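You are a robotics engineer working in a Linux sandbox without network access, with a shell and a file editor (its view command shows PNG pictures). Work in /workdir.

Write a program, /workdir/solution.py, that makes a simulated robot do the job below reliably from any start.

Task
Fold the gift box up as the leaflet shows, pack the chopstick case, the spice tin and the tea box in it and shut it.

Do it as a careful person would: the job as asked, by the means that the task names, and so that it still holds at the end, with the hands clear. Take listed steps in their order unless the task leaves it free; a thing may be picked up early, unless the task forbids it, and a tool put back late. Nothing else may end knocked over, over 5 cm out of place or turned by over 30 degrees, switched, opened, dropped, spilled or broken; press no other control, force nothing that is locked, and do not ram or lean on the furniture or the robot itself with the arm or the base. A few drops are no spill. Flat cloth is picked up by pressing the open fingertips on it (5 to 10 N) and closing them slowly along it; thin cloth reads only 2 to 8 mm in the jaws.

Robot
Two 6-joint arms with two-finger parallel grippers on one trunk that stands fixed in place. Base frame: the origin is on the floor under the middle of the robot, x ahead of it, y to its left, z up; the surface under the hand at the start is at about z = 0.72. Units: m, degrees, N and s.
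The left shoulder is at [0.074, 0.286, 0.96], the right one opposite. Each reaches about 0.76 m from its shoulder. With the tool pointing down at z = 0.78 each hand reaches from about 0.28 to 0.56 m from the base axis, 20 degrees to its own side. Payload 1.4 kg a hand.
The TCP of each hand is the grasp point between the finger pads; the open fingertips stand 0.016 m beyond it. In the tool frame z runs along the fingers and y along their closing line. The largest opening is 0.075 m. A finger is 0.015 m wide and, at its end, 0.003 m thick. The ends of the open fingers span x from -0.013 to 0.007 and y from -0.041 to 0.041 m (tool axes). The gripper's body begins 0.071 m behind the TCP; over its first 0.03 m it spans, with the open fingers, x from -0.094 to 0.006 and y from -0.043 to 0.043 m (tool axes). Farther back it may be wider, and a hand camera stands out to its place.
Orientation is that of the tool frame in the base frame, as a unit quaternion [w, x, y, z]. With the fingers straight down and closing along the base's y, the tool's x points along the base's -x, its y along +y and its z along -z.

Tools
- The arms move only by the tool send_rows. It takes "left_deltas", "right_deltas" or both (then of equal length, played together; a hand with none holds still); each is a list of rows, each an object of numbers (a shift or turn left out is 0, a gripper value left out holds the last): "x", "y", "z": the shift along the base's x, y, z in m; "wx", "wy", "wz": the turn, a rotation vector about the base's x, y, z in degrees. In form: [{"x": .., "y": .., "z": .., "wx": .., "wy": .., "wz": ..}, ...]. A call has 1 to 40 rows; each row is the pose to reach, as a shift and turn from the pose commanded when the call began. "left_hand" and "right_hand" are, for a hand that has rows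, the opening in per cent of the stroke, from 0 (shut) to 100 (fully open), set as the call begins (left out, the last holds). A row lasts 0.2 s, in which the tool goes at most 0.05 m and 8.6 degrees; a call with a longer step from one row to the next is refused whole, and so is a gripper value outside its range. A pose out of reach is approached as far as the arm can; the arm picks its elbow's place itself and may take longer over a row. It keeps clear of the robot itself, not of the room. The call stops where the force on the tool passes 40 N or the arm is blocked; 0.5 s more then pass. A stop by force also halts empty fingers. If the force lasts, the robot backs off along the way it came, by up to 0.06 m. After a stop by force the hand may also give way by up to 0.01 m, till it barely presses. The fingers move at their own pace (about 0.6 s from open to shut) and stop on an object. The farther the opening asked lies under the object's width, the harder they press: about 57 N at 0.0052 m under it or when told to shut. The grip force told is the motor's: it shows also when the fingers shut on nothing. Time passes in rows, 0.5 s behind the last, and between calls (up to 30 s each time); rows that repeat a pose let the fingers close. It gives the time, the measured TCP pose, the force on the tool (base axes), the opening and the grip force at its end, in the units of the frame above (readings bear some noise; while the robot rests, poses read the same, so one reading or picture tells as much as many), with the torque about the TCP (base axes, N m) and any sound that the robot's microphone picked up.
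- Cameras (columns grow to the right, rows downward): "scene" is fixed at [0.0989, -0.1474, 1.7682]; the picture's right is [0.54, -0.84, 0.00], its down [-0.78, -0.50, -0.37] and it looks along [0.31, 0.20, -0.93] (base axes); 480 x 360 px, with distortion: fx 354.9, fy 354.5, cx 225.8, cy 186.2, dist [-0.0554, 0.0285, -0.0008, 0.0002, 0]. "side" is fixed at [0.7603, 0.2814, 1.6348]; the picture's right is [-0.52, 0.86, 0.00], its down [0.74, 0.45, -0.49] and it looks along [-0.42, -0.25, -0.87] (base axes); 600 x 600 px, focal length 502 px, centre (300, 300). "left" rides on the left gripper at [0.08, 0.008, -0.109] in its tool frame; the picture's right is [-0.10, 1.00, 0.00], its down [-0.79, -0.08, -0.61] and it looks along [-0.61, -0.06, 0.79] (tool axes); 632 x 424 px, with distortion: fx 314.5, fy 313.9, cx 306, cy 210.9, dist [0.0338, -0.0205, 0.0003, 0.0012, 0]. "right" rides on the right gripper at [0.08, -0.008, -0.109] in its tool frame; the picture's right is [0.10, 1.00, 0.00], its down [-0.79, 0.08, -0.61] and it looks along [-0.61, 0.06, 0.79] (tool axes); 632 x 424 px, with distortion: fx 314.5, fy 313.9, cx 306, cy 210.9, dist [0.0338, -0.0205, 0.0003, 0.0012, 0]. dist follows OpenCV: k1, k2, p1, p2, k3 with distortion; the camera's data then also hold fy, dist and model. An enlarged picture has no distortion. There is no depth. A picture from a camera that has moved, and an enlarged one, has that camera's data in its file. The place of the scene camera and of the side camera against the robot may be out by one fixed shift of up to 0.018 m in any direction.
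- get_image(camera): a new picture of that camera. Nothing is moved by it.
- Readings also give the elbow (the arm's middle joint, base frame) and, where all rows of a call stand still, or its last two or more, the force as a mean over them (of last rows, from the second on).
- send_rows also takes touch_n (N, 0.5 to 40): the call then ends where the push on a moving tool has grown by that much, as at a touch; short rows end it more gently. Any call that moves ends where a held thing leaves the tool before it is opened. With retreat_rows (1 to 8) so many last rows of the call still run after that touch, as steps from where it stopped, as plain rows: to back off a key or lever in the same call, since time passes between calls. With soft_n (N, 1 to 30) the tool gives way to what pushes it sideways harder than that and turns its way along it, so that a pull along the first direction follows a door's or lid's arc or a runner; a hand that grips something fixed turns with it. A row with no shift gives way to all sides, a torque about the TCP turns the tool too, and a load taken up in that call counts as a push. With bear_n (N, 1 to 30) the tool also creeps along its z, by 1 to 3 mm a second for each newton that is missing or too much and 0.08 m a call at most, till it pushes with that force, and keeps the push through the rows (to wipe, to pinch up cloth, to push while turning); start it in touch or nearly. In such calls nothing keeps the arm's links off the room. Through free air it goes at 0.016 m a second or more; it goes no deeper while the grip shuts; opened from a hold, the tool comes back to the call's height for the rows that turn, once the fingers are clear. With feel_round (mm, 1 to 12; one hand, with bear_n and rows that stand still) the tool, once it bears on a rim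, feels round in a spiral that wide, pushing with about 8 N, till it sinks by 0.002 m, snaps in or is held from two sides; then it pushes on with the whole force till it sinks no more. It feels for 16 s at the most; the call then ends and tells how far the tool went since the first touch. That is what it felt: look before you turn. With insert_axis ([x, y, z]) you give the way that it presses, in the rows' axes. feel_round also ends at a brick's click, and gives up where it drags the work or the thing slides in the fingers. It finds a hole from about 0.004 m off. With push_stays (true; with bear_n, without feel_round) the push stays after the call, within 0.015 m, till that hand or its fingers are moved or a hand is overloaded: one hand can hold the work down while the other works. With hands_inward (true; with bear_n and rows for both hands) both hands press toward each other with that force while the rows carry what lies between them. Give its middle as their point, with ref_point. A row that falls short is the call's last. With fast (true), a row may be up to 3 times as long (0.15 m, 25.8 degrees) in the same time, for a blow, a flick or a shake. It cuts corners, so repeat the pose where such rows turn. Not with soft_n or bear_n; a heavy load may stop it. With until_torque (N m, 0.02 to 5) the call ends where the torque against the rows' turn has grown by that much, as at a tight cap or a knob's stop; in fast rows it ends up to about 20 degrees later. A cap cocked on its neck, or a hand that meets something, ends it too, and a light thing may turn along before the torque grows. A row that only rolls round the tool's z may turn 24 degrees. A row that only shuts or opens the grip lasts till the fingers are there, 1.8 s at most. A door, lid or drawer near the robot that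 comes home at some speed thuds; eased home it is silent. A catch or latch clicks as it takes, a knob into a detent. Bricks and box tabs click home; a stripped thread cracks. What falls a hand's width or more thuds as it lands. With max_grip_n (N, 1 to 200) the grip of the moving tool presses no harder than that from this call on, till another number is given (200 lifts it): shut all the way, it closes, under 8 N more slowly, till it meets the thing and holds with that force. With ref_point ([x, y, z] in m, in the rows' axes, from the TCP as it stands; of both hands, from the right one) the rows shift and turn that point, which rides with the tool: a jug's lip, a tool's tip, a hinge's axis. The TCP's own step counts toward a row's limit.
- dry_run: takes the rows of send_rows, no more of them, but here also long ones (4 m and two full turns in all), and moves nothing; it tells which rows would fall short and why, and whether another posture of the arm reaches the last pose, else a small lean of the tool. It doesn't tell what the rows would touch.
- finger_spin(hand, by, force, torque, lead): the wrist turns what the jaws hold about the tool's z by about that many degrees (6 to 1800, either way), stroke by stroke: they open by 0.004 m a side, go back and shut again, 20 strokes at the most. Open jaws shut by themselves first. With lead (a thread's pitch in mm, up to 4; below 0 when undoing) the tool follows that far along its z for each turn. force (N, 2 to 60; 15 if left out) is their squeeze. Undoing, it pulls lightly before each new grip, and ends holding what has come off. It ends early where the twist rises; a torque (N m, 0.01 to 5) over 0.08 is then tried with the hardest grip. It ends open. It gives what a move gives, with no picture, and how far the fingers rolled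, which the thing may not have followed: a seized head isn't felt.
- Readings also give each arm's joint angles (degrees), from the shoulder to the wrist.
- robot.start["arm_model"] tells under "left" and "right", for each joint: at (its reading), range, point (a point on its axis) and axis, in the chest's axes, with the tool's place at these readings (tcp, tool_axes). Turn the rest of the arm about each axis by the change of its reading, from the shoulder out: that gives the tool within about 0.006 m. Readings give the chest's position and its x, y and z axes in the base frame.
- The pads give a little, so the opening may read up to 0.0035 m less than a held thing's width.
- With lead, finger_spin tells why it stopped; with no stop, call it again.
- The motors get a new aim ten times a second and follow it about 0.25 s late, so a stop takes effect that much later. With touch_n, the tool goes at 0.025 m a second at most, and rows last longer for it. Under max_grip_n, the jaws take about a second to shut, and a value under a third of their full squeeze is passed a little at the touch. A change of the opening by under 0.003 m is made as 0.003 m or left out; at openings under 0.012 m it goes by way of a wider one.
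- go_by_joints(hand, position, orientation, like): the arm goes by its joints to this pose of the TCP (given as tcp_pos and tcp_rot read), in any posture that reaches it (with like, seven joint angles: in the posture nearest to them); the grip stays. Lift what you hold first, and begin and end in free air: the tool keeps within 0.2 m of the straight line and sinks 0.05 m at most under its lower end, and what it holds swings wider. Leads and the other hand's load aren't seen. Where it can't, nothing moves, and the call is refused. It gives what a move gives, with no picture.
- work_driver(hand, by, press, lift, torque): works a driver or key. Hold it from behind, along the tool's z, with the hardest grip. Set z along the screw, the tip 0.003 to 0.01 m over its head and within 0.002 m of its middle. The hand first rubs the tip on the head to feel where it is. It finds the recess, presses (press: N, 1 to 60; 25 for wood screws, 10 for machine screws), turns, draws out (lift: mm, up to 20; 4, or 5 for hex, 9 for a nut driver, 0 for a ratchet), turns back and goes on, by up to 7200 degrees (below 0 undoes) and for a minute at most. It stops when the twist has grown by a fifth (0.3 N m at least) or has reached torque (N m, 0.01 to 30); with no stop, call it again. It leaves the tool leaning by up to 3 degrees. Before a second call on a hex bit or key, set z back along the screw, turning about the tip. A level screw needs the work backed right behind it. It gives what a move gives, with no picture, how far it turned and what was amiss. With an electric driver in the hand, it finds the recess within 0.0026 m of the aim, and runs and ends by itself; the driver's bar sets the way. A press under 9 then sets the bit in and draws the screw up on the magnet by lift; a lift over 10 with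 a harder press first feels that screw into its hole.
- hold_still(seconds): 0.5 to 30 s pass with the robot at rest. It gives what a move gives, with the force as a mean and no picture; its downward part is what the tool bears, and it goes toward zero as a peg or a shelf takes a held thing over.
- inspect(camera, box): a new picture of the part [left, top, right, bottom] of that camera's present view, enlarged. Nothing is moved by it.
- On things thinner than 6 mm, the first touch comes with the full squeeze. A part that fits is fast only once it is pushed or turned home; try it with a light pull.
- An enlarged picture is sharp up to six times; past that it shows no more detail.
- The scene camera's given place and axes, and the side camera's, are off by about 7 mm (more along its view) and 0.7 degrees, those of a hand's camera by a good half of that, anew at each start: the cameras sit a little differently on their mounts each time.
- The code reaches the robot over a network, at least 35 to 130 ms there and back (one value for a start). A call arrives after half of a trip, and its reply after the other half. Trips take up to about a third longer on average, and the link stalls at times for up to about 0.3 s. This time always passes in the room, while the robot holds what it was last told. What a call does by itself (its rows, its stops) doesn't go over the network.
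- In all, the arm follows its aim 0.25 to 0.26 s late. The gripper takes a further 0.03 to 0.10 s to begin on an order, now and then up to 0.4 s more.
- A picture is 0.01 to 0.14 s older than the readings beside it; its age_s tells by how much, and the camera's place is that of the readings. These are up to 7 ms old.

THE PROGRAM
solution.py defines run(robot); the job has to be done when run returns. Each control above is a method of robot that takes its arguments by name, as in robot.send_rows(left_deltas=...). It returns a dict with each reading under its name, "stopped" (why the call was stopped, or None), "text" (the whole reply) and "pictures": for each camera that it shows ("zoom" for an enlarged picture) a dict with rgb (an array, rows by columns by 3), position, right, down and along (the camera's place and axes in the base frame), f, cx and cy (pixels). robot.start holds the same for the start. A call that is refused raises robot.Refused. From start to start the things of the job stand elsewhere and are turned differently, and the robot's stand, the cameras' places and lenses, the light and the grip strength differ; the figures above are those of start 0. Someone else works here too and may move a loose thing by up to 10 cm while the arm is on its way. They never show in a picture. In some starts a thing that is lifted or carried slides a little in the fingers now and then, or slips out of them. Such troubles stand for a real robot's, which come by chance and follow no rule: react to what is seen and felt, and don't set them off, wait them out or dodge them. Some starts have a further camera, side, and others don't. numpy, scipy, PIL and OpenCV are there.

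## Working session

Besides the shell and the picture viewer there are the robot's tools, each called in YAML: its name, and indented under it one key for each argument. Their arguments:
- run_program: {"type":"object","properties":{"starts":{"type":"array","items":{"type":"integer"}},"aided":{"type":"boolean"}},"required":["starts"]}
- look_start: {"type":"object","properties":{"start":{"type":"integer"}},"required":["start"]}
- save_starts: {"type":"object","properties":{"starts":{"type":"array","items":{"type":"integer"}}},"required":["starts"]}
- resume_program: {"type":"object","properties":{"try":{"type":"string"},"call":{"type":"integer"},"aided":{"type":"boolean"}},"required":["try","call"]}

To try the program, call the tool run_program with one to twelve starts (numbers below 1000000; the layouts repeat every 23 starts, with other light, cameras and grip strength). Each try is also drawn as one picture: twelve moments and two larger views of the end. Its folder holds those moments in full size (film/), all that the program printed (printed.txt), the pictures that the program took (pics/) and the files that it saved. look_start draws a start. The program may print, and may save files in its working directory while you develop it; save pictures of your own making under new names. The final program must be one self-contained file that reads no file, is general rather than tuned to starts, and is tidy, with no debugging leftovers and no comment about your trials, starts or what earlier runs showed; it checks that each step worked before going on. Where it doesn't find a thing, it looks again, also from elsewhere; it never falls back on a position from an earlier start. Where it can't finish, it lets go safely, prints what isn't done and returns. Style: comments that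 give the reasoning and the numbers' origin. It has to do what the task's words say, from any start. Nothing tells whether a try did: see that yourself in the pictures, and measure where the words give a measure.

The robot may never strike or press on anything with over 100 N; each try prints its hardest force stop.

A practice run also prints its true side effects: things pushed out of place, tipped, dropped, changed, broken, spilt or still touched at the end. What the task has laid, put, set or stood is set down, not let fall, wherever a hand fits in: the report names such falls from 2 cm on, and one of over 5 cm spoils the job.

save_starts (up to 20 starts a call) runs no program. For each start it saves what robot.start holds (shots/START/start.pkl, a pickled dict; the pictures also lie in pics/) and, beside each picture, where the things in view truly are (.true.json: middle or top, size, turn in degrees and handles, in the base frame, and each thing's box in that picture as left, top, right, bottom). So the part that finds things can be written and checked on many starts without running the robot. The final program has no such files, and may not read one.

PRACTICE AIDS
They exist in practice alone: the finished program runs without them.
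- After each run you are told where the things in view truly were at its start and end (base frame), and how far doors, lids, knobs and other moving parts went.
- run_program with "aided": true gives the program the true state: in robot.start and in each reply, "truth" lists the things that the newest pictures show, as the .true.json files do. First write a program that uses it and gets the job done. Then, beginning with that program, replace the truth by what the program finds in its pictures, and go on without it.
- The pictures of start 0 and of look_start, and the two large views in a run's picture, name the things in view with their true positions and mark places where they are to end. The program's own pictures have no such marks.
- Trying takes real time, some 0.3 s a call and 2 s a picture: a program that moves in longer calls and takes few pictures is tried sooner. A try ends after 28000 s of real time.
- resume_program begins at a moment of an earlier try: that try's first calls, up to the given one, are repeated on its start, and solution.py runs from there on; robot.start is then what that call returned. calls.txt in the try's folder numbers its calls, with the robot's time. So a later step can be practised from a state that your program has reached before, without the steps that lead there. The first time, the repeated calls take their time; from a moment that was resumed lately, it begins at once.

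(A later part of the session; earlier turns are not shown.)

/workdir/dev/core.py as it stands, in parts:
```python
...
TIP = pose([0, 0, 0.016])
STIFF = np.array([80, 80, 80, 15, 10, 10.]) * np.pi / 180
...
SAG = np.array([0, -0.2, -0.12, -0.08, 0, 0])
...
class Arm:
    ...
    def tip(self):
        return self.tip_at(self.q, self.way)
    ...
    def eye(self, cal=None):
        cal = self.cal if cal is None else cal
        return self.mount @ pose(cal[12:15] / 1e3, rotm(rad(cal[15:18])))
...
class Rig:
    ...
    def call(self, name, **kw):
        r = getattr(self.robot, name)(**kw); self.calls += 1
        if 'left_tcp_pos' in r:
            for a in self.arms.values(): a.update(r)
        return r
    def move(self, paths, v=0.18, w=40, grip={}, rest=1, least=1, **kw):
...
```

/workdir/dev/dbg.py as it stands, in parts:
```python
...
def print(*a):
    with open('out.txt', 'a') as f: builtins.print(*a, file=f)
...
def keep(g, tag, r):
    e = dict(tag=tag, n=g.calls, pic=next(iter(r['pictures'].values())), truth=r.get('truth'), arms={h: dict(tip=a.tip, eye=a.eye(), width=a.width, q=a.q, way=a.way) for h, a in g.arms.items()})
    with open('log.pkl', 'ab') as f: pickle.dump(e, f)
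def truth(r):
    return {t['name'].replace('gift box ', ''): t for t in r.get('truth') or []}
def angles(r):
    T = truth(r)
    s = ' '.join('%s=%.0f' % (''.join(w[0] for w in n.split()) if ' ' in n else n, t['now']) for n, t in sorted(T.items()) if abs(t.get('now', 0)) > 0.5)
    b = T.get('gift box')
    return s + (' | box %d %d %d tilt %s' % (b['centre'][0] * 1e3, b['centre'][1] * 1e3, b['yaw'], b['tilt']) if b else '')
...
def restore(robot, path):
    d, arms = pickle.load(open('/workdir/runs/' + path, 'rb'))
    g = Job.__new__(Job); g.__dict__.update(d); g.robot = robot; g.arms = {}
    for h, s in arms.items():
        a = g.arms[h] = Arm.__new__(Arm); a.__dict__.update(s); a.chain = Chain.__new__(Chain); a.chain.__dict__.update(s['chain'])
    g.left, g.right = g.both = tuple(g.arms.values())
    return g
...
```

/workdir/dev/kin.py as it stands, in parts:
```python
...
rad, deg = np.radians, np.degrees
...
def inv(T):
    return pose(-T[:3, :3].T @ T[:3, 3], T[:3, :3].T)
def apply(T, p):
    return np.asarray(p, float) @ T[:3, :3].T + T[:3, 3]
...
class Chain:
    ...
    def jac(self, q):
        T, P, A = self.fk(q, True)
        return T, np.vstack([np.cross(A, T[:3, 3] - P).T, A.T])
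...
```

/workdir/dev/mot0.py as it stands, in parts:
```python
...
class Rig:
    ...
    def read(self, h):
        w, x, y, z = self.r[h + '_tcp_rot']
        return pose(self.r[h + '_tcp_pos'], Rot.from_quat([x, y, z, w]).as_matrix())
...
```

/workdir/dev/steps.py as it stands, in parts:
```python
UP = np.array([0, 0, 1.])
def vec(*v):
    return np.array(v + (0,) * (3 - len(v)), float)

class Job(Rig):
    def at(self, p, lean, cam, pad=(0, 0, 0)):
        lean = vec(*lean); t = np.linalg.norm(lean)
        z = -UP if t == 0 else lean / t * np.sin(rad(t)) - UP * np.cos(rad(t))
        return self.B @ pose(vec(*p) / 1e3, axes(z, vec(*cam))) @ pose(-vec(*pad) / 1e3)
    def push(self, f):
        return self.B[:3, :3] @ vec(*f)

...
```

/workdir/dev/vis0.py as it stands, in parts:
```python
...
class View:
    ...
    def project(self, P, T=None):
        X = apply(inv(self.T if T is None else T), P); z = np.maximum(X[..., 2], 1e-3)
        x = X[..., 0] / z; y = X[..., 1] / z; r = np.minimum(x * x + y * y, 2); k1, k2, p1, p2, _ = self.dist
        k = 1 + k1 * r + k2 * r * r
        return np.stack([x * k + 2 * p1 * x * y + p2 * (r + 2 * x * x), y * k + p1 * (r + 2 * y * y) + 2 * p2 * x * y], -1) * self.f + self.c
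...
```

```bash
cd /workdir/dev; cat kin.py core.py
```

```text
import numpy as np, cv2, pickle
from scipy.spatial.transform import Rotation as Rot
rad, deg = np.radians, np.degrees
HANDS = ('left', 'right')
def unit(v):
    v = np.asarray(v, float); return v / np.linalg.norm(v)
def rotm(v):
    return cv2.Rodrigues(np.asarray(v, float))[0]
def rotv(R):
    return Rot.from_matrix(R).as_rotvec()
def pose(p, R=np.eye(3)):
    T = np.eye(4); T[:3, :3] = R; T[:3, 3] = p; return T
def turn(point, axis, degrees):
    R = rotm(np.asarray(axis, float) * rad(degrees)); p = np.asarray(point, float)
    return pose(p - R @ p, R)
def inv(T):
    return pose(-T[:3, :3].T @ T[:3, 3], T[:3, :3].T)
def apply(T, p):
    return np.asarray(p, float) @ T[:3, :3].T + T[:3, 3]
def axes(z, x):
    z = unit(z); x = unit(np.asarray(x, float) - z * np.dot(x, z))
    return np.column_stack([x, np.cross(z, x), z])
def blend(A, B, t):
    return pose(A[:3, 3] + t * (B[:3, 3] - A[:3, 3]), rotm(t * rotv(B[:3, :3] @ A[:3, :3].T)) @ A[:3, :3])
def gap(A, B):
    return np.linalg.norm(A[:3, 3] - B[:3, 3]), deg(np.linalg.norm(rotv(A[:3, :3] @ B[:3, :3].T)))

class Chain:
    def __init__(self, start, hand):
        m = start['arm_model'][hand]; live = [0, 1, 3, 4, 5, 6]
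        chest = np.array(start['chest position'])
        self.at = np.array(m['at'])[live]; self.range = np.array(m['range'])[live]
        self.range[2, 0] = 18
        self.point = np.array(m['point'])[live] + chest
        self.axis = np.array([unit(m['axis'][j]) for j in live])
        U, _, V = np.linalg.svd(np.array(m['tool_axes']).T)
        self.tool = pose(m['tcp'] + chest, U @ V)
    def fk(self, q, full=False):
        T = np.eye(4); P = []; A = []
        for j in range(6):
            P.append(apply(T, self.point[j])); A.append(T[:3, :3] @ self.axis[j])
            T = T @ turn(self.point[j], self.axis[j], q[j] - self.at[j])
        T = T @ self.tool
        return (T, np.array(P), np.array(A)) if full else T
    def jac(self, q):
        T, P, A = self.fk(q, True)
        return T, np.vstack([np.cross(A, T[:3, 3] - P).T, A.T])
    def ik(self, G, q=(35, 45, 80, 50, 90, 0), zero=0):
        q = np.array(q, float); w = np.array([1, 1, 1, .2, .2, .2])
        for _ in range(60):
            T, J = self.jac(q)
            e = np.r_[G[:3, 3] - T[:3, 3], rotv(G[:3, :3] @ T[:3, :3].T)] * w
            if np.linalg.norm(e) < 2e-4: break
            J = J * w[:, None]
            d = deg(J.T @ np.linalg.solve(J @ J.T + 1e-4 * np.eye(6), e))
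            pinned = np.where(d > 0, q >= self.range[:, 1] + zero, q <= self.range[:, 0] + zero)
            if pinned.any():
                J = J * ~pinned; d = deg(J.T @ np.linalg.solve(J @ J.T + 1e-4 * np.eye(6), e))
            if abs(d).max() < 0.005: break
            q = np.clip(q + d * min(1, 25 / abs(d).max()), self.range[:, 0] + zero, self.range[:, 1] + zero)
        return q, np.linalg.norm(e)

TABLE = 0.72
TIP = pose([0, 0, 0.016])
STIFF = np.array([80, 80, 80, 15, 10, 10.]) * np.pi / 180
RUB = np.array([0.40, 0.62, 0.62, 0.80, 0.80, 1.0])
RUB_LOAD = np.array([0, 0.09, 0.08, 0.3, 1.1, 0])
SAG = np.array([0, -0.2, -0.12, -0.08, 0, 0])
FLEX = np.array([0, 0.065, 0.03, 0.45, 0.9, 0])
LASH = np.array([0.18, 0.09, 0.03, 0.05, 0.10, 0.11])
DOWN = axes([0, 0, -1], [-1, 0, 0])

class Arm:
    # joint zeros, base shift mm, base turn, camera shift mm, camera turn
    GUESS = np.array([0.] * 6 + [0, 0, 0, 0, -0.9, 0] + [0] * 6)
    SPREAD = np.array([1, 1, 1, 4, 3, 3] + [20, 20, 15, .4, .4, 1] + [3, 3, 4, .4, .4, .4])
    def __init__(self, start, hand):
        self.hand = hand; self.chain = Chain(start, hand); self.s = 1 if hand == 'left' else -1
        self.cal = self.GUESS.copy(); self.way = np.zeros(6); self.sights = []; self.tips = []
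        self.update(start)
        self.sent = self.tcp.copy(); self.goal = self.q.copy(); self.force = np.zeros(3)
        self.mount = inv(self.tcp @ TIP) @ View(start['pictures'][hand]).T
        self.trim = np.zeros(6); self.rub = np.ones(6)
    def update(self, r):
        w, x, y, z = r[self.hand + '_tcp_rot']
        self.tcp = pose(r[self.hand + '_tcp_pos'], Rot.from_quat([x, y, z, w]).as_matrix())
        q = np.array(r[self.hand + '_joint angles'])[[0, 1, 3, 4, 5, 6]]
        self.q = q; self.width = r[self.hand + '_grip_width']; self.felt = np.array(r[self.hand + '_ft_force'])
    def weight(self, q):
        T, P, A = self.chain.fk(q, True)
        at = np.array([P[0], (P[1] + P[2]) / 2, (P[2] + P[3]) / 2, P[4], P[5], apply(T, [-.035, 0, -.085])])
        m = np.array([0, 1.3, .9, .45, .35, .6])
        lever = np.array([m[j:] @ (at[j:] - P[j]) for j in range(6)])
        return 9.81 * (lever[:, 0] * A[:, 1] - lever[:, 1] * A[:, 0])
    def base(self, cal):
        return pose(cal[6:9] / 1e3) @ turn(self.chain.point[0], cal[9:12], 1.)
    def tip_at(self, q, way=0, cal=None, weight=None):
        cal = self.cal if cal is None else cal
        return self.base(cal) @ self.chain.fk(q + cal[:6] + FLEX * (self.weight(q) if weight is None else weight) - LASH * way) @ TIP
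    @property
    def tip(self):
        return self.tip_at(self.q, self.way)
    @property
    def wanted(self):
        return self.tip_at(self.goal)
    def eye(self, cal=None):
        cal = self.cal if cal is None else cal
        return self.mount @ pose(cal[12:15] / 1e3, rotm(rad(cal[15:18])))
    def solve(self, G, q=None):
        G = inv(self.base(self.cal)) @ G @ inv(TIP)
        q = np.array([35, 45, 80, 50, 90, 0.]) if q is None else q
        q, e = self.chain.ik(G, q + self.cal[:6], self.cal[:6])
        return q - self.cal[:6] - FLEX * self.weight(q), e
    def room(self, G, q=None):
        q, e = self.solve(G, q); r = self.chain.range
        return -1 if e > 1e-3 else min((q - r[:, 0]).min(), (r[:, 1] - q).min())
    def calibrate(self):
        def misfit(x):
            r = [(x - self.GUESS) / self.SPREAD]; eye = self.eye(x)
            for q, way, g, T, W in self.sights:
                E = inv(T) @ self.tip_at(q, way, x, g) @ eye
                e = W @ np.r_[E[:3, 3], rotv(E[:3, :3])]
                r.append(e / (1 + e @ e / 30) ** 0.25)
            for p, ray in self.tips:
                X = apply(inv(eye), p); r.append((X[:2] / X[2] - ray[:2]) / 0.002)
            return np.concatenate(r)
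        from scipy.optimize import least_squares
        s = least_squares(misfit, self.cal, method='lm', xtol=1e-4, ftol=1e-4); self.cal = s.x
        return s.fun[18:18 + 6 * len(self.sights)].reshape(-1, 6)

class Rig:
    def __init__(self, robot):
        self.robot = robot; self.arms = {h: Arm(robot.start, h) for h in HANDS}
        self.left, self.right = self.both = tuple(self.arms.values()); self.calls = 0
        self.fixed = {c: p for c, p in robot.start['pictures'].items()}
    def call(self, name, **kw):
        r = getattr(self.robot, name)(**kw); self.calls += 1
        if 'left_tcp_pos' in r:
            for a in self.arms.values(): a.update(r)
        return r
    def move(self, paths, v=0.18, w=40, grip={}, rest=1, least=1, **kw):
        def marks(path):
            return [m if isinstance(m, tuple) else (m, np.zeros(3)) for m in (path if isinstance(path, list) else [path])]
        paths = {a: [(a.wanted, a.force)] + marks(p) for a, p in paths.items()}
        n = max(2, *map(len, paths.values())); rows = {a: [] for a in paths}
        for p in paths.values(): p += [p[-1]] * (n - len(p))
        for i in range(n - 1):
            g = np.max([(*gap(p[i][0], p[i + 1][0]), np.linalg.norm(p[i][1] - p[i + 1][1])) for p in paths.values()], 0)
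            k = max(least, int(np.ceil(max(g / [v, w, 25]) / 0.2)))
            for a, p in paths.items():
                (A, F), (B, G) = p[i:i + 2]
                rows[a] += [(blend(A, B, t), F + t * (G - F)) for t in np.arange(1, k + 1) / k]
        for a, Ts in rows.items():
            stuck = a.goal.copy() if a.force.any() else a.q - LASH * a.way
            out = []
            for i, (T, F) in enumerate(Ts):
                q, e = a.solve(T, a.goal); a.goal = q
                if e > 3e-3: raise RuntimeError(('unreachable', a.hand, i, e, q))
                going = abs(q - stuck) > 0.12
                a.way = np.where(going, np.sign(q - stuck), a.way); stuck = np.where(going, q, stuck)
                aim = q + SAG + a.chain.jac(q)[1][:3].T @ F / STIFF
                out.append(a.chain.fk(aim + a.way * (RUB + RUB_LOAD * abs(a.weight(q)) + LASH)))
            rows[a] = out + [out[-1]] * rest; a.force = F
        return self.play(rows, grip, **kw)
    def play(self, rows, grip, **kw):
        fine = {a: [a.sent] for a in rows}
        for step in zip(*rows.values()):
            g = np.max([gap(f[-1], T) for f, T in zip(fine.values(), step)], 0)
            k = int(max(g[0] / 0.049, g[1] / 8.4)) + 1
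            for f, T in zip(fine.values(), step): f += [blend(f[-1], T, (j + 1) / k) for j in range(k)]
        for i in range(1, len(f), 40):
            args = dict(kw)
            for a, f in fine.items():
                C = a.sent
                args[a.hand + '_deltas'] = [dict(zip(('x', 'y', 'z', 'wx', 'wy', 'wz'), map(float, np.r_[T[:3, 3] - C[:3, 3], deg(rotv(T[:3, :3] @ C[:3, :3].T))]))) for T in f[i:i + 40]]
                if a in grip: args[a.hand + '_hand'] = float(np.clip(grip[a] / 0.075 * 100, 0, 100))
            r = self.call('send_rows', **args)
            for a, f in fine.items(): a.sent = f[i:i + 40][-1]
            extra = [l for l in r['text'].split('\n') if not l.startswith(('time_s', 'left_', 'right_', 'chest', 'left joints allow', 'right joints allow'))]
            if extra or r['stopped']: print('   !', self.calls, extra)
            if r['stopped']:
                for a in rows: a.sent = a.tcp.copy(); a.goal = a.q.copy()
                break
        return r
    def look(self, arm):
        r = self.call('get_image', camera=arm.hand); v = View(r['pictures'][arm.hand])
        v.T = arm.tip @ arm.eye(); keep(self, arm.hand, r)
        return v

def park(a):
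    return pose([.27, .36 * a.s, .9], DOWN)
def sight(g, a, B):
    v = g.look(a)
    T, res, ok, C, _, _ = fit_flat(v, inv(B) @ v.T, (50, 40, 25, 15, 8, 4, 3, 3)[2 * (len(a.sights) > 1):])
    if (ok & (abs(res) < 1.5)).sum() < 70: print('poor sight', ok.sum()); return
    W = np.linalg.cholesky(np.linalg.inv(C + np.diag([.0004 ** 2] * 3 + [.002 ** 2] * 3))).T
    a.sights.append((a.q.copy(), a.way.copy(), a.weight(a.q), B @ T, W))
    return a.calibrate()
def calibrate(g, B):
    g.move({a: pose([.36, .3 * a.s, .84], DOWN) for a in g.arms.values()})
    for a in g.arms.values():
        wood = -1e9
        for k in range(5):
            v = g.look(a); wood = np.maximum(wood, woodness(v))
            P = [np.array([.0055, s * (a.width / 2 + .0015), -.001]) for s in (-1, 1)]
            t = [find_tip(wood, v.project(p, a.eye()), 0) for p in P]
            if all(x is not None for x in t):
                a.tips = list(zip(P, v.rays(t))); break
            g.move({a: pose([.02, .02 * a.s, 0]) @ a.wanted})
        else: print('no tips')
    g.move({a: park(a) for a in g.arms.values()}, grip={a: 0 for a in g.arms.values()})
    c = apply(B, [0, .05, 0]); rng = np.random.default_rng(0)
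    for a in g.arms.values():
        C = []
        while len(C) < 40:
            z = unit([rng.uniform(-.4, .9), -a.s * rng.uniform(-.3, 1.1), -1]); an = rad(rng.uniform(-40, 140))
            R = axes(z, [-np.cos(an), a.s * np.sin(an), 0]); d = R @ [-.4, 0, .9]
            G = pose(c + [*rng.uniform(-.06, .06, 2), 0] - d * rng.uniform(.22, .3) - R @ [.08, 0, -.125], R)
            if d[2] < -.6 and G[2, 3] > .79 and G[1, 3] * a.s > -.1 and G[0, 3] < .48 and a.room(G) > 12: C.append((G, a.solve(G)[0]))
        pick = [min(C, key=lambda c: abs(c[1] - a.q).sum())]
        while len(pick) < 8: pick.append(max(C, key=lambda c: min(np.linalg.norm(c[1] - p[1]) for p in pick)))
        while pick:
            pick.sort(key=lambda c: -abs(c[1] - a.q).max())
            g.move({a: pick.pop()[0]}, v=.2, w=40, rest=2); e = sight(g, a, B)
        print(a.hand, 'cal', a.cal, np.linalg.norm(a.calibrate(), axis=1))
        g.move({a: park(a)}, v=.2, w=40)
def level(B, at):
    p = apply(inv(B), at); R = rotm([0, 0, np.arctan2(B[1, 0], B[0, 0])])
    return pose([*(at - R @ p)[:2], TABLE], R)
def locate(g, a):
    v = g.look(a)
    T, res, ok, C, _, _ = fit_flat(v, inv(g.B) @ v.T, (25, 15, 8, 4, 3, 3))
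    B = v.T @ inv(T); g.B = level(B, a.tip[:3, 3])
    print('locate', (ok & (abs(res) < 1.5)).sum(), g.B[:2, 3] * 1e3, deg(rotv(B[:3, :3])), 'tip z', apply(inv(B), a.tip[:3, 3])[2:] * 1e3, a.tip[2:3, 3] * 1e3 - 720)
```

```bash
cd /workdir/dev; cat steps.py dbg.py e4.py e7.py; cat build.sh last
```

```text
UP = np.array([0, 0, 1.])
def vec(*v):
    return np.array(v + (0,) * (3 - len(v)), float)

class Job(Rig):
    def at(self, p, lean, cam, pad=(0, 0, 0)):
        lean = vec(*lean); t = np.linalg.norm(lean)
        z = -UP if t == 0 else lean / t * np.sin(rad(t)) - UP * np.cos(rad(t))
        return self.B @ pose(vec(*p) / 1e3, axes(z, vec(*cam))) @ pose(-vec(*pad) / 1e3)
    def push(self, f):
        return self.B[:3, :3] @ vec(*f)

    def presser(self, a, p):
        out = unit(vec(*(p - a.chain.point[0])[:2]))
        return pose(p, axes(.3 * (out - [0, a.s, 0]) - UP, [0, a.s, 0]))
    def drag(self, goal):
        inside = cv2.pointPolygonTest; outline = OUTLINE.astype('f4')
        spots = np.array([(x, y, .002) for x in np.arange(-.2, .201, .02) for y in np.arange(-.1, .27, .02) if inside(outline, (x, y), True) > .014])
        mid = vec(0, .045)
        for attempt in range(6):
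            self.locate()
            d, an = gap(self.B, goal)
            if d < .015 and an < 4: return
            c0, c1 = apply(self.B, mid), apply(goal, mid); an = deg(rotv(goal[:3, :3] @ self.B[:3, :3].T)[2])
            for share in (1, .75, .5, .35, .2):
                moves = [pose((c1 - c0) * t) @ turn(c0, UP, an * share * t) for t in np.linspace(0, 1, 7)]
                track = np.array([apply(M @ self.B, spots) for M in moves]); pick = {}
                for a in self.both:
                    y = track[..., 1] * a.s; x = track[..., 0]
                    room = np.minimum.reduce([y - .06, x - max(.25, self.edge + .03), .5 - np.hypot(x - .06, y - .3)]).min(0)
                    pick[a] = room.argmax() if room.max() > 0 else None
                if None not in pick.values(): break
            else: raise RuntimeError('no drag')
            print('drag', an, share, [spots[i] * 1e3 for i in pick.values()])
            paths = {}
            for a, i in pick.items():
                p = track[:, i]; way = np.gradient(p, axis=0); way /= np.linalg.norm(way, axis=1)[:, None] + 3e-4
                T = [self.presser(a, q) for q in p]
                paths[a] = [T[0], (T[0], -8 * UP)] + [(t, 8 * (.45 * w - UP)) for t, w in zip(T, way)] + [(T[-1], -8 * UP), T[-1], pose(.04 * UP) @ T[-1]]
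            self.move({a: pose(.03 * UP) @ p[0] for a, p in paths.items()}, grip=dict.fromkeys(paths, 0))
            self.move(paths, v=.08)

    def raise_edge(self, lifter, holder, hinge, out, length, back, cam, force=8):
        hinge, out, cam = vec(*hinge), vec(*out), vec(*cam)
        side = np.sign(self.at(hinge, (0, 0), cam)[:3, 1] @ self.push(out))
        def finger(r, z, rock):
            toe = self.at(hinge + (r + 5) * out + z * UP, -6 * out, cam + .1 * out)
            return toe @ turn(vec(), [0, 1, 0], -rock) @ pose([-.004, -.02 * side, 0])
        hold = lambda d, z: self.at(hinge + (d - back) * out + z * UP, 28 * out, cam, (4, 0))
        F = lambda r, z: self.push(r * out + z * UP)
        self.move({holder: hold(0, 25), lifter: finger(length, 25, 0)}, grip={holder: 0, lifter: .04})
        foot = finger(length, 1, -3)
        self.move({holder: [hold(0, 2), (hold(0, 2), F(0, -7))], lifter: [foot, (foot, F(0, -12))]}, v=.06)
        self.move({holder: (hold(7, 2), F(7, -9))}, v=.01)
        self.move({holder: (hold(7, 2), F(force - 2, -10 - force)), lifter: (foot, F(-force, -10))}); say(self, 'load', 0)
        arc = [(finger(length, 1, 0), F(-force, -4)), (finger(length, 2, 15), F(-force, -2))]
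        arc += [(finger(length * np.cos(a), length * np.sin(a) - 4, 30), F(-force * np.cos(a), -.5 * force * np.sin(a))) for a in rad(np.arange(10, 71, 10))]
        for m in arc: self.move({lifter: m}, v=.03, w=20, rest=0); macro(self, lifter, side)
        self.move({holder: (hold(7, 2), F(0, -10)), lifter: [lifter.wanted, finger(length * .9, length + 15, 30)]}); say(self, 'let go')

    def swing(self, hinge, out, cam, r, angle):
        a = rad(angle); out = vec(*out)
        p = vec(*hinge) + (r * np.cos(a) + 4 * np.sin(a)) * out + (r * np.sin(a) - 4 * np.cos(a)) * UP
        return self.at(p, -out * np.interp(angle, [95, 130], [45, 30]), cam, (-2, 0))

    def walls(self):
        s = np.sign(self.B[1, 1]); lid, front = self.both[::int(s)]; cam = (-s, 0)
        self.raise_edge(lid, front, (0, 227.6), (0, 1), 55.2, 100, cam); self.locate()
        self.move({a: pose(.05 * UP) @ a.wanted for a in (front,)})
        self.raise_edge(front, lid, (25 * s, -56), (0, -1), 61.6, 100, cam); self.locate()
        checkpoint(self, 'edges')
    def walls2(self):
        s = np.sign(self.B[1, 1]); lid, front = self.both[::int(s)]; cam = (-s, 0)
        wall = lambda r, a: self.swing((25 * s, -56), (0, -1), cam, r, a)
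        self.move({front: self.at((25 * s, -140, 50), (0, 45), cam)}, grip={front: 0})
        self.move({front: [wall(80, 9), wall(50, 14)] + [wall(48, a) for a in range(30, 151, 20)]}, v=.08); say(self, 'front')
        self.move({front: [wall(48, 178), (wall(48, 178), -8 * UP)]}, v=.06); say(self, 'front flat')
        self.move({lid: [lid.wanted, pose(.07 * UP) @ lid.wanted, self.at((0, 310, 60), (0, -45), cam)]})
        wall = lambda r, a: self.swing((0, 56), (0, 1), cam, r, a)
        self.move({lid: [wall(250, 2.8), wall(214, 3.2), wall(205, 10)]}, v=.08); say(self, 'under')
        self.move({lid: [wall(190, a) for a in range(20, 81, 15)] + [wall(120, 88), wall(50, 92), wall(50, 115)]}, v=.12); say(self, 'up')
        self.move({front: [front.wanted] + [self.swing((25 * s, -56), (0, -1), cam, 48, a) for a in (160, 140, 120, 100)] + [self.at((0, -220, 70), (0, 45), cam)]}); say(self, 'left')
        self.move({lid: [wall(50, a) for a in (130, 145, 160, 168)]}, v=.05, rest=25); say(self, 'over')
        self.move({lid: [wall(50, a) for a in (150, 135, 120, 105, 90)] + [self.at((0, 160, 60), (0, -45), cam)]}, v=.08); say(self, 'free'); self.locate()
        self.move({front: [self.at((0, 53 + 200 * np.cos(a), 200 * np.sin(a)), (0, 45), cam) for a in rad([158, 145, 130, 115, 100, 86])]}, v=.12); say(self, 'stand')
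        self.move({front: self.at((0, -60, 150), (0, 10), cam)}); say(self, 'done')
        checkpoint(self, 'walls')

import builtins, os, time
np.set_printoptions(precision=1, suppress=True, linewidth=200)
def print(*a):
    with open('out.txt', 'a') as f: builtins.print(*a, file=f)
LOG = []
def keep(g, tag, r):
    e = dict(tag=tag, n=g.calls, pic=next(iter(r['pictures'].values())), truth=r.get('truth'), arms={h: dict(tip=a.tip, eye=a.eye(), width=a.width, q=a.q, way=a.way) for h, a in g.arms.items()})
    with open('log.pkl', 'ab') as f: pickle.dump(e, f)
def truth(r):
    return {t['name'].replace('gift box ', ''): t for t in r.get('truth') or []}
def angles(r):
    T = truth(r)
    s = ' '.join('%s=%.0f' % (''.join(w[0] for w in n.split()) if ' ' in n else n, t['now']) for n, t in sorted(T.items()) if abs(t.get('now', 0)) > 0.5)
    b = T.get('gift box')
    return s + (' | box %d %d %d tilt %s' % (b['centre'][0] * 1e3, b['centre'][1] * 1e3, b['yaw'], b['tilt']) if b else '')
def boxframe(r):
    T = truth(r); b = T['gift box']; yaw = rad(b['yaw'])
    ref = {'front wall': (0, -.056), 'back wall': (0, .056), 'left outer wall': (-.0907, 0), 'right outer wall': (.0907, 0)}
    P = np.array([(0, 0)] + [ref[n] for n in ref if n in T]); Q = np.array([b['centre'][:2]] + [T[n]['pivot'][:2] for n in ref if n in T])
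    p = (P - P.mean(0)) @ [1, 1j]; q = (Q - Q.mean(0)) @ [1, 1j]
    yaw = np.angle((q * p.conj()).sum() + .004 * np.exp(1j * yaw)); R = rotm([0, 0, yaw])
    return pose([*(Q - P @ R[:2, :2].T).mean(0), 0.72], R)
def zoom(g, p, size, tag='', cam='side'):
    c = g.fixed[cam]; v = View(c); u = v.project(np.asarray(p, float)); s = c['f'] * size / np.linalg.norm(p - c['position']) / 2; sx = s * v.w / v.h
    r = g.call('inspect', camera=cam, box=[int(max(0, u[0] - sx)), int(max(0, u[1] - s)), int(min(v.w, u[0] + sx)), int(min(v.h, u[1] + s))])
    keep(g, tag, r); return r
def say(g, tag, size=.42, cam='scene', at=(0, .03, .04)):
    s = ''
    for a in g.arms.values():
        s += ' %s %s e%s Fz%.0f' % (a.hand[0].upper(), (apply(inv(g.B), a.tip[:3, 3]) * 1e3).round().astype(int), (g.B[:3, :3].T @ (a.tip - a.wanted)[:3, 3] * 1e3).round().astype(int), a.felt[2])
    r = zoom(g, apply(g.B, at), size, tag, cam) if size else {}
    print('#%d' % g.calls, tag, ' '.join(s.split()), '|', angles(r)); return r
def checkpoint(g, name):
    d = {k: v for k, v in g.__dict__.items() if k not in ('robot', 'arms', 'left', 'right', 'both')}
    arms = {h: {k: (v.__dict__ if k == 'chain' else v) for k, v in a.__dict__.items()} for h, a in g.arms.items()}
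    pickle.dump((d, arms), open('cp_%s.pkl' % name, 'wb')); print('CHECKPOINT', name, g.calls)
def restore(robot, path):
    d, arms = pickle.load(open('/workdir/runs/' + path, 'rb'))
    g = Job.__new__(Job); g.__dict__.update(d); g.robot = robot; g.arms = {}
    for h, s in arms.items():
        a = g.arms[h] = Arm.__new__(Arm); a.__dict__.update(s); a.chain = Chain.__new__(Chain); a.chain.__dict__.update(s['chain'])
    g.left, g.right = g.both = tuple(g.arms.values())
    return g
def P(g, p, z=(0, 0, -1), x=(0, -1, 0), o=(0, 0, 0)):
    return g.B @ pose(np.array(p) / 1e3, axes(z, x)) @ pose(-np.array(o) / 1e3)
def close(g, a, tag):
    r = g.call('inspect', camera=a.hand, box=[150, 70, 450, 270]); keep(g, tag, r); print('      ', angles(r)); return r
def true_locate(g, *a):
    for cam in ('scene', 'side'):
        r = zoom(g, apply(g.B, (0, .03, .04)), .6, 'locate', cam)
        if 'gift box' in truth(r): g.B = boxframe(r); print('#%d locate' % g.calls, angles(r)); return
def macro(g, a, side):
    u = View(g.fixed[a.hand]).project(np.array([0, side * a.width / 2, 0]), a.eye()).astype(int).tolist()
    r = g.call('inspect', camera=a.hand, box=[u[0] - 52, u[1] - 35, u[0] + 53, u[1] + 35]); keep(g, 'macro', r); M = g.B[:3, :3].T
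    print('   #%d' % g.calls, apply(inv(g.B) @ a.tip, [0, side * a.width / 2, 0]) * 1e3, 'e', M @ (a.tip - a.wanted)[:3, 3] * 1e3, 'z', deg(M @ a.tip[:3, 2])[:2], 'F', M @ a.felt, 'w %.1f' % (a.width * 1e3), angles(r))
def run(robot):
    g = restore(robot, '006_start4/cp_cal.pkl'); L, R = g.left, g.right
    F = lambda *f: g.B[:3, :3] @ f
    H = lambda x, z: P(g, (x - 60, 0, z), (.25, 0, -1))
    Q = lambda x, z, al: P(g, (x, 0, z), (-np.tan(rad(al)), 0, -1), o=(0, -15, 0))
    def macro(tag):
        u = View(g.fixed['right']).project(np.array([0, -.015, 0]), R.eye()).astype(int).tolist()
        r = g.call('inspect', camera='right', box=[u[0] - 52, u[1] - 35, u[0] + 53, u[1] + 35]); keep(g, tag, r); T = truth(r)
        return [T[n]['now'] for n in ('right outer wall', 'right wall top', 'right inner wall') if n in T]
    def engage(al, press, N):
        g.move({L: H(0, 20), R: Q(225, 60, al)}, grip={L: 0, R: .03}); locate(g, R)
        g.move({L: H(0, 2), R: Q(222, 1, al)}, v=.08)
        g.move({L: H(0, 2), R: Q(222, 1, al)}, force={L: F(0, 0, -7), R: F(0, 0, -press)})
        g.move({L: H(7, 2)}, force={L: F(7, 0, -9)}, v=.01)
        g.move({L: H(7, 2), R: Q(222, 1, al)}, force={L: F(N - 1, 0, -10 - N), R: F(-N, 0, -press)}); say(g, 'load', 0)
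    for al, N, roll in ((8, 10, 0), (8, 3.5, 0), (8, 6, -.6), (8, 6, 1), (20, 6, 0)):
        engage(al, 12, N); out = []
        for f in (6, 14, 22, 30, 38, 46, 54, 62):
            c, s = np.cos(rad(f)), np.sin(rad(f))
            g.move({R: Q(159 + 63 * c, 2 + 63 * s, al + roll * f)}, force={R: F(-N * c, 0, -N * .8 * s)}, rest=0, v=.03); m = macro('lift'); out.append(m)
            if sum(m) < f / 2: break
        print(al, N, roll, out)
        g.move({R: Q(190, 90, al)}); m = macro('off'); print('off', m)
        if sum(m) > 10: break
    checkpoint(g, 'a')
Job.locate = true_locate
def run(robot):
    g = restore(robot, '024_start4/cp_side.pkl')
    g.walls()
#!/bin/bash
cd /workdir/dev; cat "$@" > ../solution.py; python3 -c "import ast;ast.parse(open('/workdir/solution.py').read())"
#!/bin/bash
cd /workdir; r=$(ls runs | tail -1); echo $r; cat runs/$r/out.txt; [ -n "$1" ] && python3 dev/sheet.py $r "$@"; true
```

```bash
cd /workdir; for r in 010 011 012 013 014 015 016; do echo "== $r"; ls runs/${r}_start4 | tr '\n' ' '; echo; cut -c1-150 runs/${r}_start4/out.txt | head -24; done; cat dev/e2.py dev/e3.py
```

```text
== 010
calls.txt film film.png log.pkl out.txt pics printed.txt solution.py 
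locate 149 [332.2  69.5] [  0.2  -0.  -89.9] tip z [39.4] [38.7]
#51 down L [-293 -62 181] e[-2 -1 1] Fz1 R [111 82 -2] e[ 1 0 -3] Fz11 | 
        | box 332 69 -90 tilt 0
#53 in 0.0627 L [-293 -62 181] e[-2 -1 1] Fz-0 R [109 81 -2] e[-1 -1 -3] Fz10 | 
       rbe=1 | box 333 68 -90 tilt 0
#55 up 0.0624 L [-293 -62 181] e[-2 -1 1] Fz1 R [109 81 1] e[-1 0 -3] Fz10 | 
       rbe=8 | box 333 68 -90 tilt 0
== 011
calls.txt film film.png log.pkl out.txt pics printed.txt solution.py 
locate 128 [334.8  69.4] [ -0.2  -0.1 -90. ] tip z [41.8] [39.9]
#52 in 0.0624 L [-109 79 -2] e[ 1 -3 -3] Fz13 R [431 -67 179] e[ 1 -2 -1] Fz-2 | 
#53 up 0.0502 L [-108 79 6] e[ 1 -3 -3] Fz10 R [431 -67 179] e[ 1 -2 -1] Fz-2 | 
       lbe=3 | box 333 70 -90 tilt 0
#55 up 0.0304 L [-100 77 9] e[ 5 -5 -7] Fz9 R [431 -67 179] e[ 1 -2 -1] Fz-2 | 
       lbe=3 | box 334 72 -90 tilt 0
#57 up 0.0304 L [-98 74 13] e[ 4 -9 -7] Fz9 R [431 -67 179] e[ 1 -2 -1] Fz-2 | 
       lbe=3 | box 334 72 -90 tilt 0
       lbe=3 | box 334 72 -90 tilt 0
== 012
calls.txt film film.png log.pkl out.txt pics printed.txt solution.py 
locate 140 [334.5  69.8] [ -0.2   0.2 -90. ] tip z [41.3] [39.4]
in 0.0624
        | box 333 69 -90 tilt 0
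up 0.0620
       lbe=10 | box 333 69 -90 tilt 0
        | box 332 69 -90 tilt 0
in 0.0620
        | box 333 71 -90 tilt 0
up 0.0442
        | box 333 71 -90 tilt 0
        | box 333 72 -90 tilt 0
in 0.0578
        | box 334 73 -90 tilt 0
up 0.0320
        | box 334 76 -90 tilt 0
        | box 334 76 -90 tilt 0
        | box 335 73 -90 tilt 0
   ! 74 ['right hand out of reach, approached as far as the arm can: row 16 (row 16: the arm would meet the other arm; short by 0.023 m and 1.0 degree
#79 push 60 L [-111 82 35] e[1 0 0] Fz-2 R [26 74 0] e[ 26 -11 -3] Fz8 | 
        | box 334 73 -90 tilt 0
        | box 334 73 -90 tilt 0
#83 push 90 L [-92 81 41] e[-1 -1 -1] Fz-2 R [26 74 0] e[ 26 -11 -3] Fz8 | 
        | box 334 73 -90 tilt 0
        | box 334 73 -90 tilt 0
== 013
calls.txt film film.png log.pkl out.txt pics printed.txt solution.py 
locate 125 [332.8  69.1] [  0.3  -0.  -89.9] tip z [61.8] [61.1]
#50 down L [ 0 -1 2] e[ 0 -1 0] Fz1 R [203 0 3] e[-1 0 0] Fz3 | 
#51 press L [0 0 0] e[ 0 -1 -2] Fz8 R [205 -2 0] e[ 1 -2 -3] Fz7 | 
        | box 332 69 -90 tilt 0
#53 drag L [20 -2 1] e[12 -2 -1] Fz4 R [206 -2 1] e[ 2 -2 -3] Fz7 | 
        | box 332 61 -90 tilt 0
#55 load L [18 -2 0] e[10 -2 -2] Fz12 R [204 -2 1] e[-1 -2 -2] Fz4 | 
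        | box 332 61 -90 tilt 0
#57 lift L [18 -2 0] e[10 -2 -2] Fz12 R [203 -2 10] e[-1 -2 -1] Fz-3 | 
       riw=1 row=3 rwt=2 | box 332 61 -90 tilt 0
#59 lift L [18 -2 0] e[10 -2 -2] Fz13 R [202 -2 18] e[ 0 -1 0] Fz-3 | 
       riw=4 row=3 rwt=4 | box 332 61 -90 tilt 0
#61 lift L [18 -2 0] e[10 -2 -2] Fz12 R [199 -2 28] e[ 0 -2 0] Fz-2 | 
       riw=9 row=3 rwt=10 | box 332 61 -90 tilt 0
#63 lift L [18 -1 0] e[10 -1 -2] Fz12 R [181 5 42] e[-14 5 2] Fz-3 | 
        | box 332 61 -90 tilt 0
#65 lift L [18 -2 0] e[10 -2 -2] Fz13 R [172 4 52] e[-13 5 0] Fz-3 | 
        | box 332 61 -90 tilt 0
        | box 332 61 -90 tilt 0
== 014
calls.txt film film.png log.pkl out.txt pics printed.txt solution.py 
locate 144 [332.9  69.8] [  0.4   0.  -89.9] tip z [61.2] [60.7]
#53 load L [-26 -1 0] e[-3 -1 -2] Fz16 R [194 -1 -1] e[ 1 0 -4] Fz14 | 
#54 lift L [-26 -1 0] e[-3 -1 -2] Fz15 R [177 6 22] e[-15 7 4] Fz-2 | 
        | box 332 65 -90 tilt 0
#56 wait L [-26 -1 0] e[-3 -1 -2] Fz15 R [175 7 25] e[-17 8 7] Fz-2 | 
        | box 332 65 -90 tilt 0
[0.0, -0.0, -0.0]
#58 wait L [-26 -1 0] e[-3 -1 -2] Fz15 R [175 7 25] e[-17 8 7] Fz-2 | 
        | box 332 65 -90 tilt 0
[0.0, 0.0, -0.0]
#60 wait L [-26 -1 0] e[-3 -1 -2] Fz15 R [175 7 25] e[-17 8 7] Fz-1 | 
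        | box 332 65 -90 tilt 0
[0.0, 0.0, -0.0]
#62 wait L [-26 -1 0] e[-3 -1 -2] Fz15 R [175 7 25] e[-17 8 7] Fz-3 | 
        | box 332 65 -90 tilt 0
[0.0, 0.0, -0.0]
locate 146 [332.8  66.3] [  0.3   0.  -89.9] tip z [65.3] [64.3]
#69 load L [-25 1 1] e[-3 1 -1] Fz14 R [192 -2 -1] e[-1 -2 -4] Fz11 | 
#70 fast L [-25 2 1] e[-2 2 -1] Fz15 R [127 0 94] e[-12 1 5] Fz-1 | 
        | box 332 62 -90 tilt 0
        | box 332 62 -90 tilt 0
== 015
calls.txt film film.png log.pkl out.txt pics printed.txt solution.py 
locate 144 [332.7  69.3] [  0.3   0.  -89.9] tip z [61.1] [60.8]
#53 load L [-15 2 0] e[ 6 2 -2] Fz12 R [195 -1 -1] e[ 2 0 -4] Fz4 | 
     [0.0, 0.0, -0.0]  | box 334 59 -90 tilt 0
#55 lift L [-15 2 1] e[ 6 2 -2] Fz12 R [193 1 18] e[1 1 0] Fz-3 | 
     [2.2, 5.9, 5.8] riw=6 row=2 rwt=6 | box 334 59 -90 tilt 0
#57 wait L [-15 2 1] e[ 6 2 -2] Fz13 R [193 1 18] e[1 1 0] Fz-2 | 
     [1.9, 6.3, 6.2] riw=6 row=2 rwt=6 | box 334 59 -90 tilt 0
#59 wait L [-15 2 1] e[ 6 2 -2] Fz14 R [193 1 18] e[1 1 0] Fz-3 | 
     [1.9, 6.3, 6.2] riw=6 row=2 rwt=6 | box 334 59 -90 tilt 0
#61 wait L [-15 2 1] e[ 6 2 -2] Fz14 R [193 1 18] e[1 1 0] Fz-3 | 
     [1.9, 6.3, 6.2] riw=6 row=2 rwt=6 | box 334 59 -90 tilt 0
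#63 wait L [-15 2 1] e[ 6 2 -2] Fz14 R [193 1 18] e[1 1 0] Fz-3 | 
     [1.9, 6.3, 6.2] riw=6 row=2 rwt=6 | box 334 59 -90 tilt 0
locate 163 [334.7  61.1] [  0.2  -0.1 -89.8] tip z [65.6] [64.9]
#70 load L [-15 1 0] e[ 6 1 -2] Fz15 R [193 -1 -1] e[ 0 -1 -4] Fz13 | 
     [0.0, 0.0, 0.1]  | box 334 53 -90 tilt 0
#72 fast L [-15 2 1] e[ 6 2 -1] Fz13 R [127 2 95] e[-12 2 6] Fz-1 | 
       row=1 | box 334 53 -90 tilt 0
       row=1 | box 334 53 -90 tilt 0
== 016
calls.txt film film.png log.pkl out.txt pics printed.txt solution.py 
locate 144 [332.7  69.3] [  0.3   0.  -89.9] tip z [61.1] [60.8]
#53 load L [-16 2 1] e[ 5 2 -2] Fz12 R [196 0 0] e[ 3 0 -4] Fz4 | 
     [0.0, -0.0, 0.0]  | box 334 59 -90 tilt 0
#55 lift L [-16 2 1] e[ 5 2 -2] Fz14 R [194 1 12] e[ 1 1 -1] Fz-2 | 
     [2.4, 2.9, 2.8] riw=3 row=2 rwt=3 | box 334 59 -90 tilt 0
#57 lift L [-16 2 1] e[ 5 2 -2] Fz13 R [192 1 21] e[ 1 1 -1] Fz-2 | 
     [-0.0, 9.2, 9.2] riw=9 rwt=9 | box 334 59 -90 tilt 0
#59 lift L [-16 2 1] e[ 5 2 -2] Fz14 R [189 1 30] e[1 1 0] Fz-3 | 
     [-0.0, 13.5, 13.7] riw=14 rwt=14 | box 334 59 -90 tilt 0
#61 lift L [-16 2 1] e[ 5 2 -2] Fz13 R [181 -1 37] e[-3 0 0] Fz-3 | 
     [0.1, -0.8, 1.2] riw=1 rwt=-1 | box 334 59 -90 tilt 0
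#63 lift L [-16 2 1] e[ 5 2 -2] Fz13 R [162 0 44] e[-16 0 -1] Fz-2 | 
     [0.1, -0.8, 1.2] riw=1 rwt=-1 | box 334 59 -90 tilt 0
#65 lift L [-16 2 1] e[ 5 2 -2] Fz13 R [155 -1 52] e[-16 -1 -1] Fz-3 | 
     [0.1, -0.8, 1.2] riw=1 rwt=-1 | box 334 59 -90 tilt 0
#67 lift L [-16 2 1] e[ 5 2 -2] Fz12 R [150 -1 58] e[-12 -1 -1] Fz-2 | 
     [0.1, -0.8, 1.2] riw=1 rwt=-1 | box 334 59 -90 tilt 0
#69 lift L [-16 2 1] e[ 5 2 -2] Fz13 R [144 -5 59] e[-7 -5 -4] Fz1 | 
     [0.1, -0.8, 1.2] riw=1 rwt=-1 | box 334 59 -90 tilt 0
#71 lift L [-16 2 1] e[ 5 2 -2] Fz13 R [138 -5 60] e[-3 -5 -6] Fz2 | 
     [0.1, -0.8, 1.2] riw=1 rwt=-1 | box 334 59 -90 tilt 0
       riw=1 rwt=-1 | box 334 59 -90 tilt 0
def run(robot):
    g = Rig(robot); B = boxframe(robot.start); rng = np.random.default_rng(1)
    park = {'left': pose([.25, .35, .9], DOWN), 'right': pose([.25, -.35, .9], DOWN)}
    g.move(**park, grip={'left': 0, 'right': 0})
    fr = []
    for h, s in (('left', 1), ('right', -1)):
        ch = Chain(robot.start, h); n = 0
        while n < 20:
            p = np.array([rng.uniform(.27, .48), rng.uniform(-.1, .15) * s, rng.uniform(.80, .9)])
            z = unit([rng.uniform(-.3, .8), -s * rng.uniform(-.3, .9), -1]); a = rad(rng.uniform(-20, 130))
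            G = pose(p, axes(z, [-np.cos(a), s * np.sin(a), 0]))
            q, e = ch.ik(G)
            cam = apply(G, [.08, 0, -.109]); d = G[:3, :3] @ [-.4, 0, .9]
            hit = cam + d * (.72 - cam[2]) / d[2]
            if e > 1e-3 or min((q - ch.range[:, 0]).min(), (ch.range[:, 1] - q).min()) < 10 or q[2] < 35 or d[2] > -.5 or np.linalg.norm(hit - apply(B, [0, .05, 0])) > .15: continue
            n += 1
            g.move(**{h: G}, v=.2, w=40)
            # small joint-space steps
            for k in range(2):
                dq = rng.choice([-1, 1], 6) * np.array([3.5, 3.5, 3.5, 7, 7, 7]) * (1 if k == 0 else 0) if k == 0 else -dq
                q0 = g.q(h); N = int(rng.choice([3, 6, 12]))
                g.move(**{h: [ch.fk(q + dq * (i + 1) / N) for i in range(N)]}, v=.24, w=42); q = q + dq
                q1 = g.q(h)
                if n % 5 == 0: g.r = robot.hold_still(seconds=3)
                fr.append(dict(h=h, qc=q, dq=dq, N=N, q0=q0, q=q1, q2=g.q(h), T=g.read(h)))
            g.pic(h, h)
        g.move(**{h: park[h]})
    g.zoom('scene', apply(B, [0, .08, 0]), .5, 'scene')
    pickle.dump((fr, robot.start['arm_model'], robot.start['chest position'], robot.start['truth']), open('fr.pkl', 'wb'))
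    g.save()
def run(robot):
    g = restore(robot, '006_start4/cp_cal.pkl'); L, R = g.left, g.right
    F = lambda z: [0, 0, z]
    Q = lambda z: P(g, (-110, 82, z))
    g.move({L: Q(40)}, grip={L: .07}); locate(g, L)
    g.move({L: Q(1)}, v=.05)
    for an in (7, 14, 28):
        g.move({L: Q(1)}, force={L: F(-12)})
        g.move({L: [Q(1)] * 8}, force={L: F(-12)}, grip={L: .03}, max_grip_n=8); print('in %.4f' % L.width); close(g, L, 'in')
        A = apply(g.B, [-.08, 0, 0])
        g.move({L: turn(A, g.B[:3, 1], an) @ Q(1)}, force={L: F(-10)}, w=15); print('up %.4f' % L.width); close(g, L, 'up')
        g.move({L: L.wanted}, force={L: F(-4)}, grip={L: .072}, max_grip_n=200); close(g, L, 'open')
    g.move({L: pose([0, 0, .08]) @ L.wanted}); close(g, L, 'off')
    g.move({R: P(g, (0, 85, 40), (-.5, .2, -1))}); g.move({R: P(g, (0, 85, 3), (-.5, .2, -1))}, v=.05); g.move({R: R.wanted}, force={R: F(-10)}, hold=[R])
    def arc(an, r=42): return P(g, (-88.4 - r * np.cos(rad(an)) - 3 * np.sin(rad(an)), 82, max(3, r * np.sin(rad(an)) - 3 * np.cos(rad(an)))), (.9 if an < 100 else .5, 0, -1))
    g.move({L: P(g, (-170, 82, 70), (.9, 0, -1))}, grip={L: 0}); g.move({L: [arc(5, 70), arc(5)]}, v=.05)
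    for a0, a1 in ((5, 60), (30, 90), (50, 120), (60, 150), (60, 170)):
        g.move({L: [arc(a) for a in np.arange(a0, a1 + 1, 5)]}, v=.04); say(g, 'push %d' % a1, 0); close(g, L, 'push')
        g.move({L: [arc(a) for a in np.arange(a1, a0 - 20, -10)]}, v=.08); close(g, L, 'back')
    for t in (3, 10, 30):
        g.call('hold_still', seconds=t); close(g, L, 'wait')
```

```bash
cd /workdir/dev; python3 - <<'E'
s=open('core.py').read()
s=s.replace("aim = q + SAG + a.chain.jac(q)[1][:3].T @ F / STIFF","aim = q + SAG + a.chain.jac(q)[1].T @ np.r_[F, np.cross(T[:3, :3] @ apply(TIP, a.contact), F)] / STIFF")
s=s.replace("class Arm:\n","class Arm:\n    contact = np.zeros(3)\n")
open('core.py','w').write(s)
E
cat > e8.py <<'E'
Job.locate = true_locate
def mac(g, a, tag):
    u = View(g.fixed[a.hand]).project(a.contact + [.003, 0, 0], a.eye()).astype(int).tolist()
    r = g.call('inspect', camera=a.hand, box=[u[0] - 30, u[1] - 20, u[0] + 30, u[1] + 20]); keep(g, tag, r); M = g.B[:3, :3].T
    print('   #%d' % g.calls, tag, apply(inv(g.B) @ a.tip, a.contact) * 1e3, 'e', M @ (a.tip - a.wanted)[:3, 3] * 1e3, 'z', deg(M @ a.tip[:3, 2])[:2], 'F', M @ a.felt, angles(r)); return truth(r)
def lift(g, lifter, holder, hinge, out, length, back, cam, N, press, tilt, wide, name, roll=0):
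    hinge, out, cam = vec(*hinge), vec(*out), vec(*cam)
    side = np.sign(g.at(hinge, (0, 0), cam)[:3, 1] @ g.push(out)); pad = vec(-2, side * wide / 2); lifter.contact = pad / 1e3
    finger = lambda r, z, t=0: g.at(hinge + (r + 4) * out + z * UP, -(tilt + t) * out, cam, pad)
    hold = lambda d, z: g.at(hinge + (d - back) * out + z * UP, 28 * out, cam)
    F = lambda r, z: g.push(r * out + z * UP)
    g.move({holder: hold(0, 25), lifter: finger(length, 25)}, grip={holder: 0, lifter: wide / 1e3}); mac(g, lifter, 'air')
    foot = finger(length, 1)
    g.move({holder: [hold(0, 2), (hold(0, 2), F(0, -7))], lifter: [foot, (foot, F(0, -6))]}, v=.06); mac(g, lifter, 'p6')
    g.move({lifter: (foot, F(0, -press))}); mac(g, lifter, 'press')
    g.move({holder: (hold(7, 2), F(7, -9))}, v=.01); mac(g, lifter, 'drag')
    g.move({holder: (hold(7, 2), F(N - 1, -10 - N)), lifter: (foot, F(-N, -press))}); mac(g, lifter, 'load')
    for d in (0, 5, 10, 15, 20, 25, 30, 35, 40, 50, 60):
        c, s = np.cos(rad(d)), np.sin(rad(d))
        g.move({lifter: (finger(length * c, length * s + 1, roll * d), F(-N * c, -N * s + 2))}, v=.03, w=20, rest=0)
        if mac(g, lifter, 'a%d' % d)[name]['now'] < d / 2 - 3: break
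def run(robot):
    g = restore(robot, '024_start4/cp_side.pkl')
    lift(g, g.left, g.right, (0, 227.6), (0, 1), 55.2, 80, (-1, 0), 8, 24, 6, 36, 'tuck flap')
E
grep -o '"name": "gift[^"]*"' ../shots/4/pics/*scene*.true.json | head -20; ./build.sh kin.py vis0.py core.py steps.py dbg.py e8.py; cat sheet.py
```

```text
"name": "gift box"
"name": "gift box inside"
"name": "gift box right inner wall"
"name": "gift box right wall top"
"name": "gift box right outer wall"
"name": "gift box left outer wall"
"name": "gift box left back ear"
"name": "gift box back wall"
"name": "gift box right front ear"
"name": "gift box left wall top"
"name": "gift box right back ear"
"name": "gift box left front ear"
"name": "gift box front wall"
import sys,pickle,glob,numpy as np,cv2
from PIL import Image
# sheet.py run [cols width] [filter: call numbers a-b, or tags]
def load(run):
    L=[];f=open(sorted(glob.glob(f'/workdir/runs/{run}*'))[-1]+'/log.pkl','rb')
    while True:
        try:L.append(pickle.load(f))
        except EOFError:return L
if __name__=='__main__':
    L=load(sys.argv[1]);cols=int(sys.argv[2]);W=int(sys.argv[3]);F=sys.argv[4:]
    def ok(l):
        for f in F:
            if f.replace('-','').isdigit():
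                a=f.split('-')
                if int(a[0])<=l['n']<=int(a[-1]):return True
            elif l['tag'].startswith(f):return True
        return not F
    ims=[];L=[l for l in L if ok(l)];H=int(W*max(l['pic']['rgb'].shape[0]/l['pic']['rgb'].shape[1] for l in L))
    for l in L:
        im=l['pic']['rgb'];im=cv2.resize(im,(W,int(W*im.shape[0]/im.shape[1])),interpolation=cv2.INTER_AREA);im=(255*(im/255)**.7).astype('u1')
        o=np.zeros((H,W,3),'u1');o[:len(im)]=im[:H];cv2.putText(o,'%d %s'%(l['n'],l['tag']),(3,16),0,.55,(255,255,0),2);ims.append(o)
    ims+=[0*ims[0]]*(-len(ims)%cols)
    Image.fromarray(np.vstack([np.hstack(ims[i:i+cols]) for i in range(0,len(ims),cols)])).save('/workdir/dev/t.png')
```

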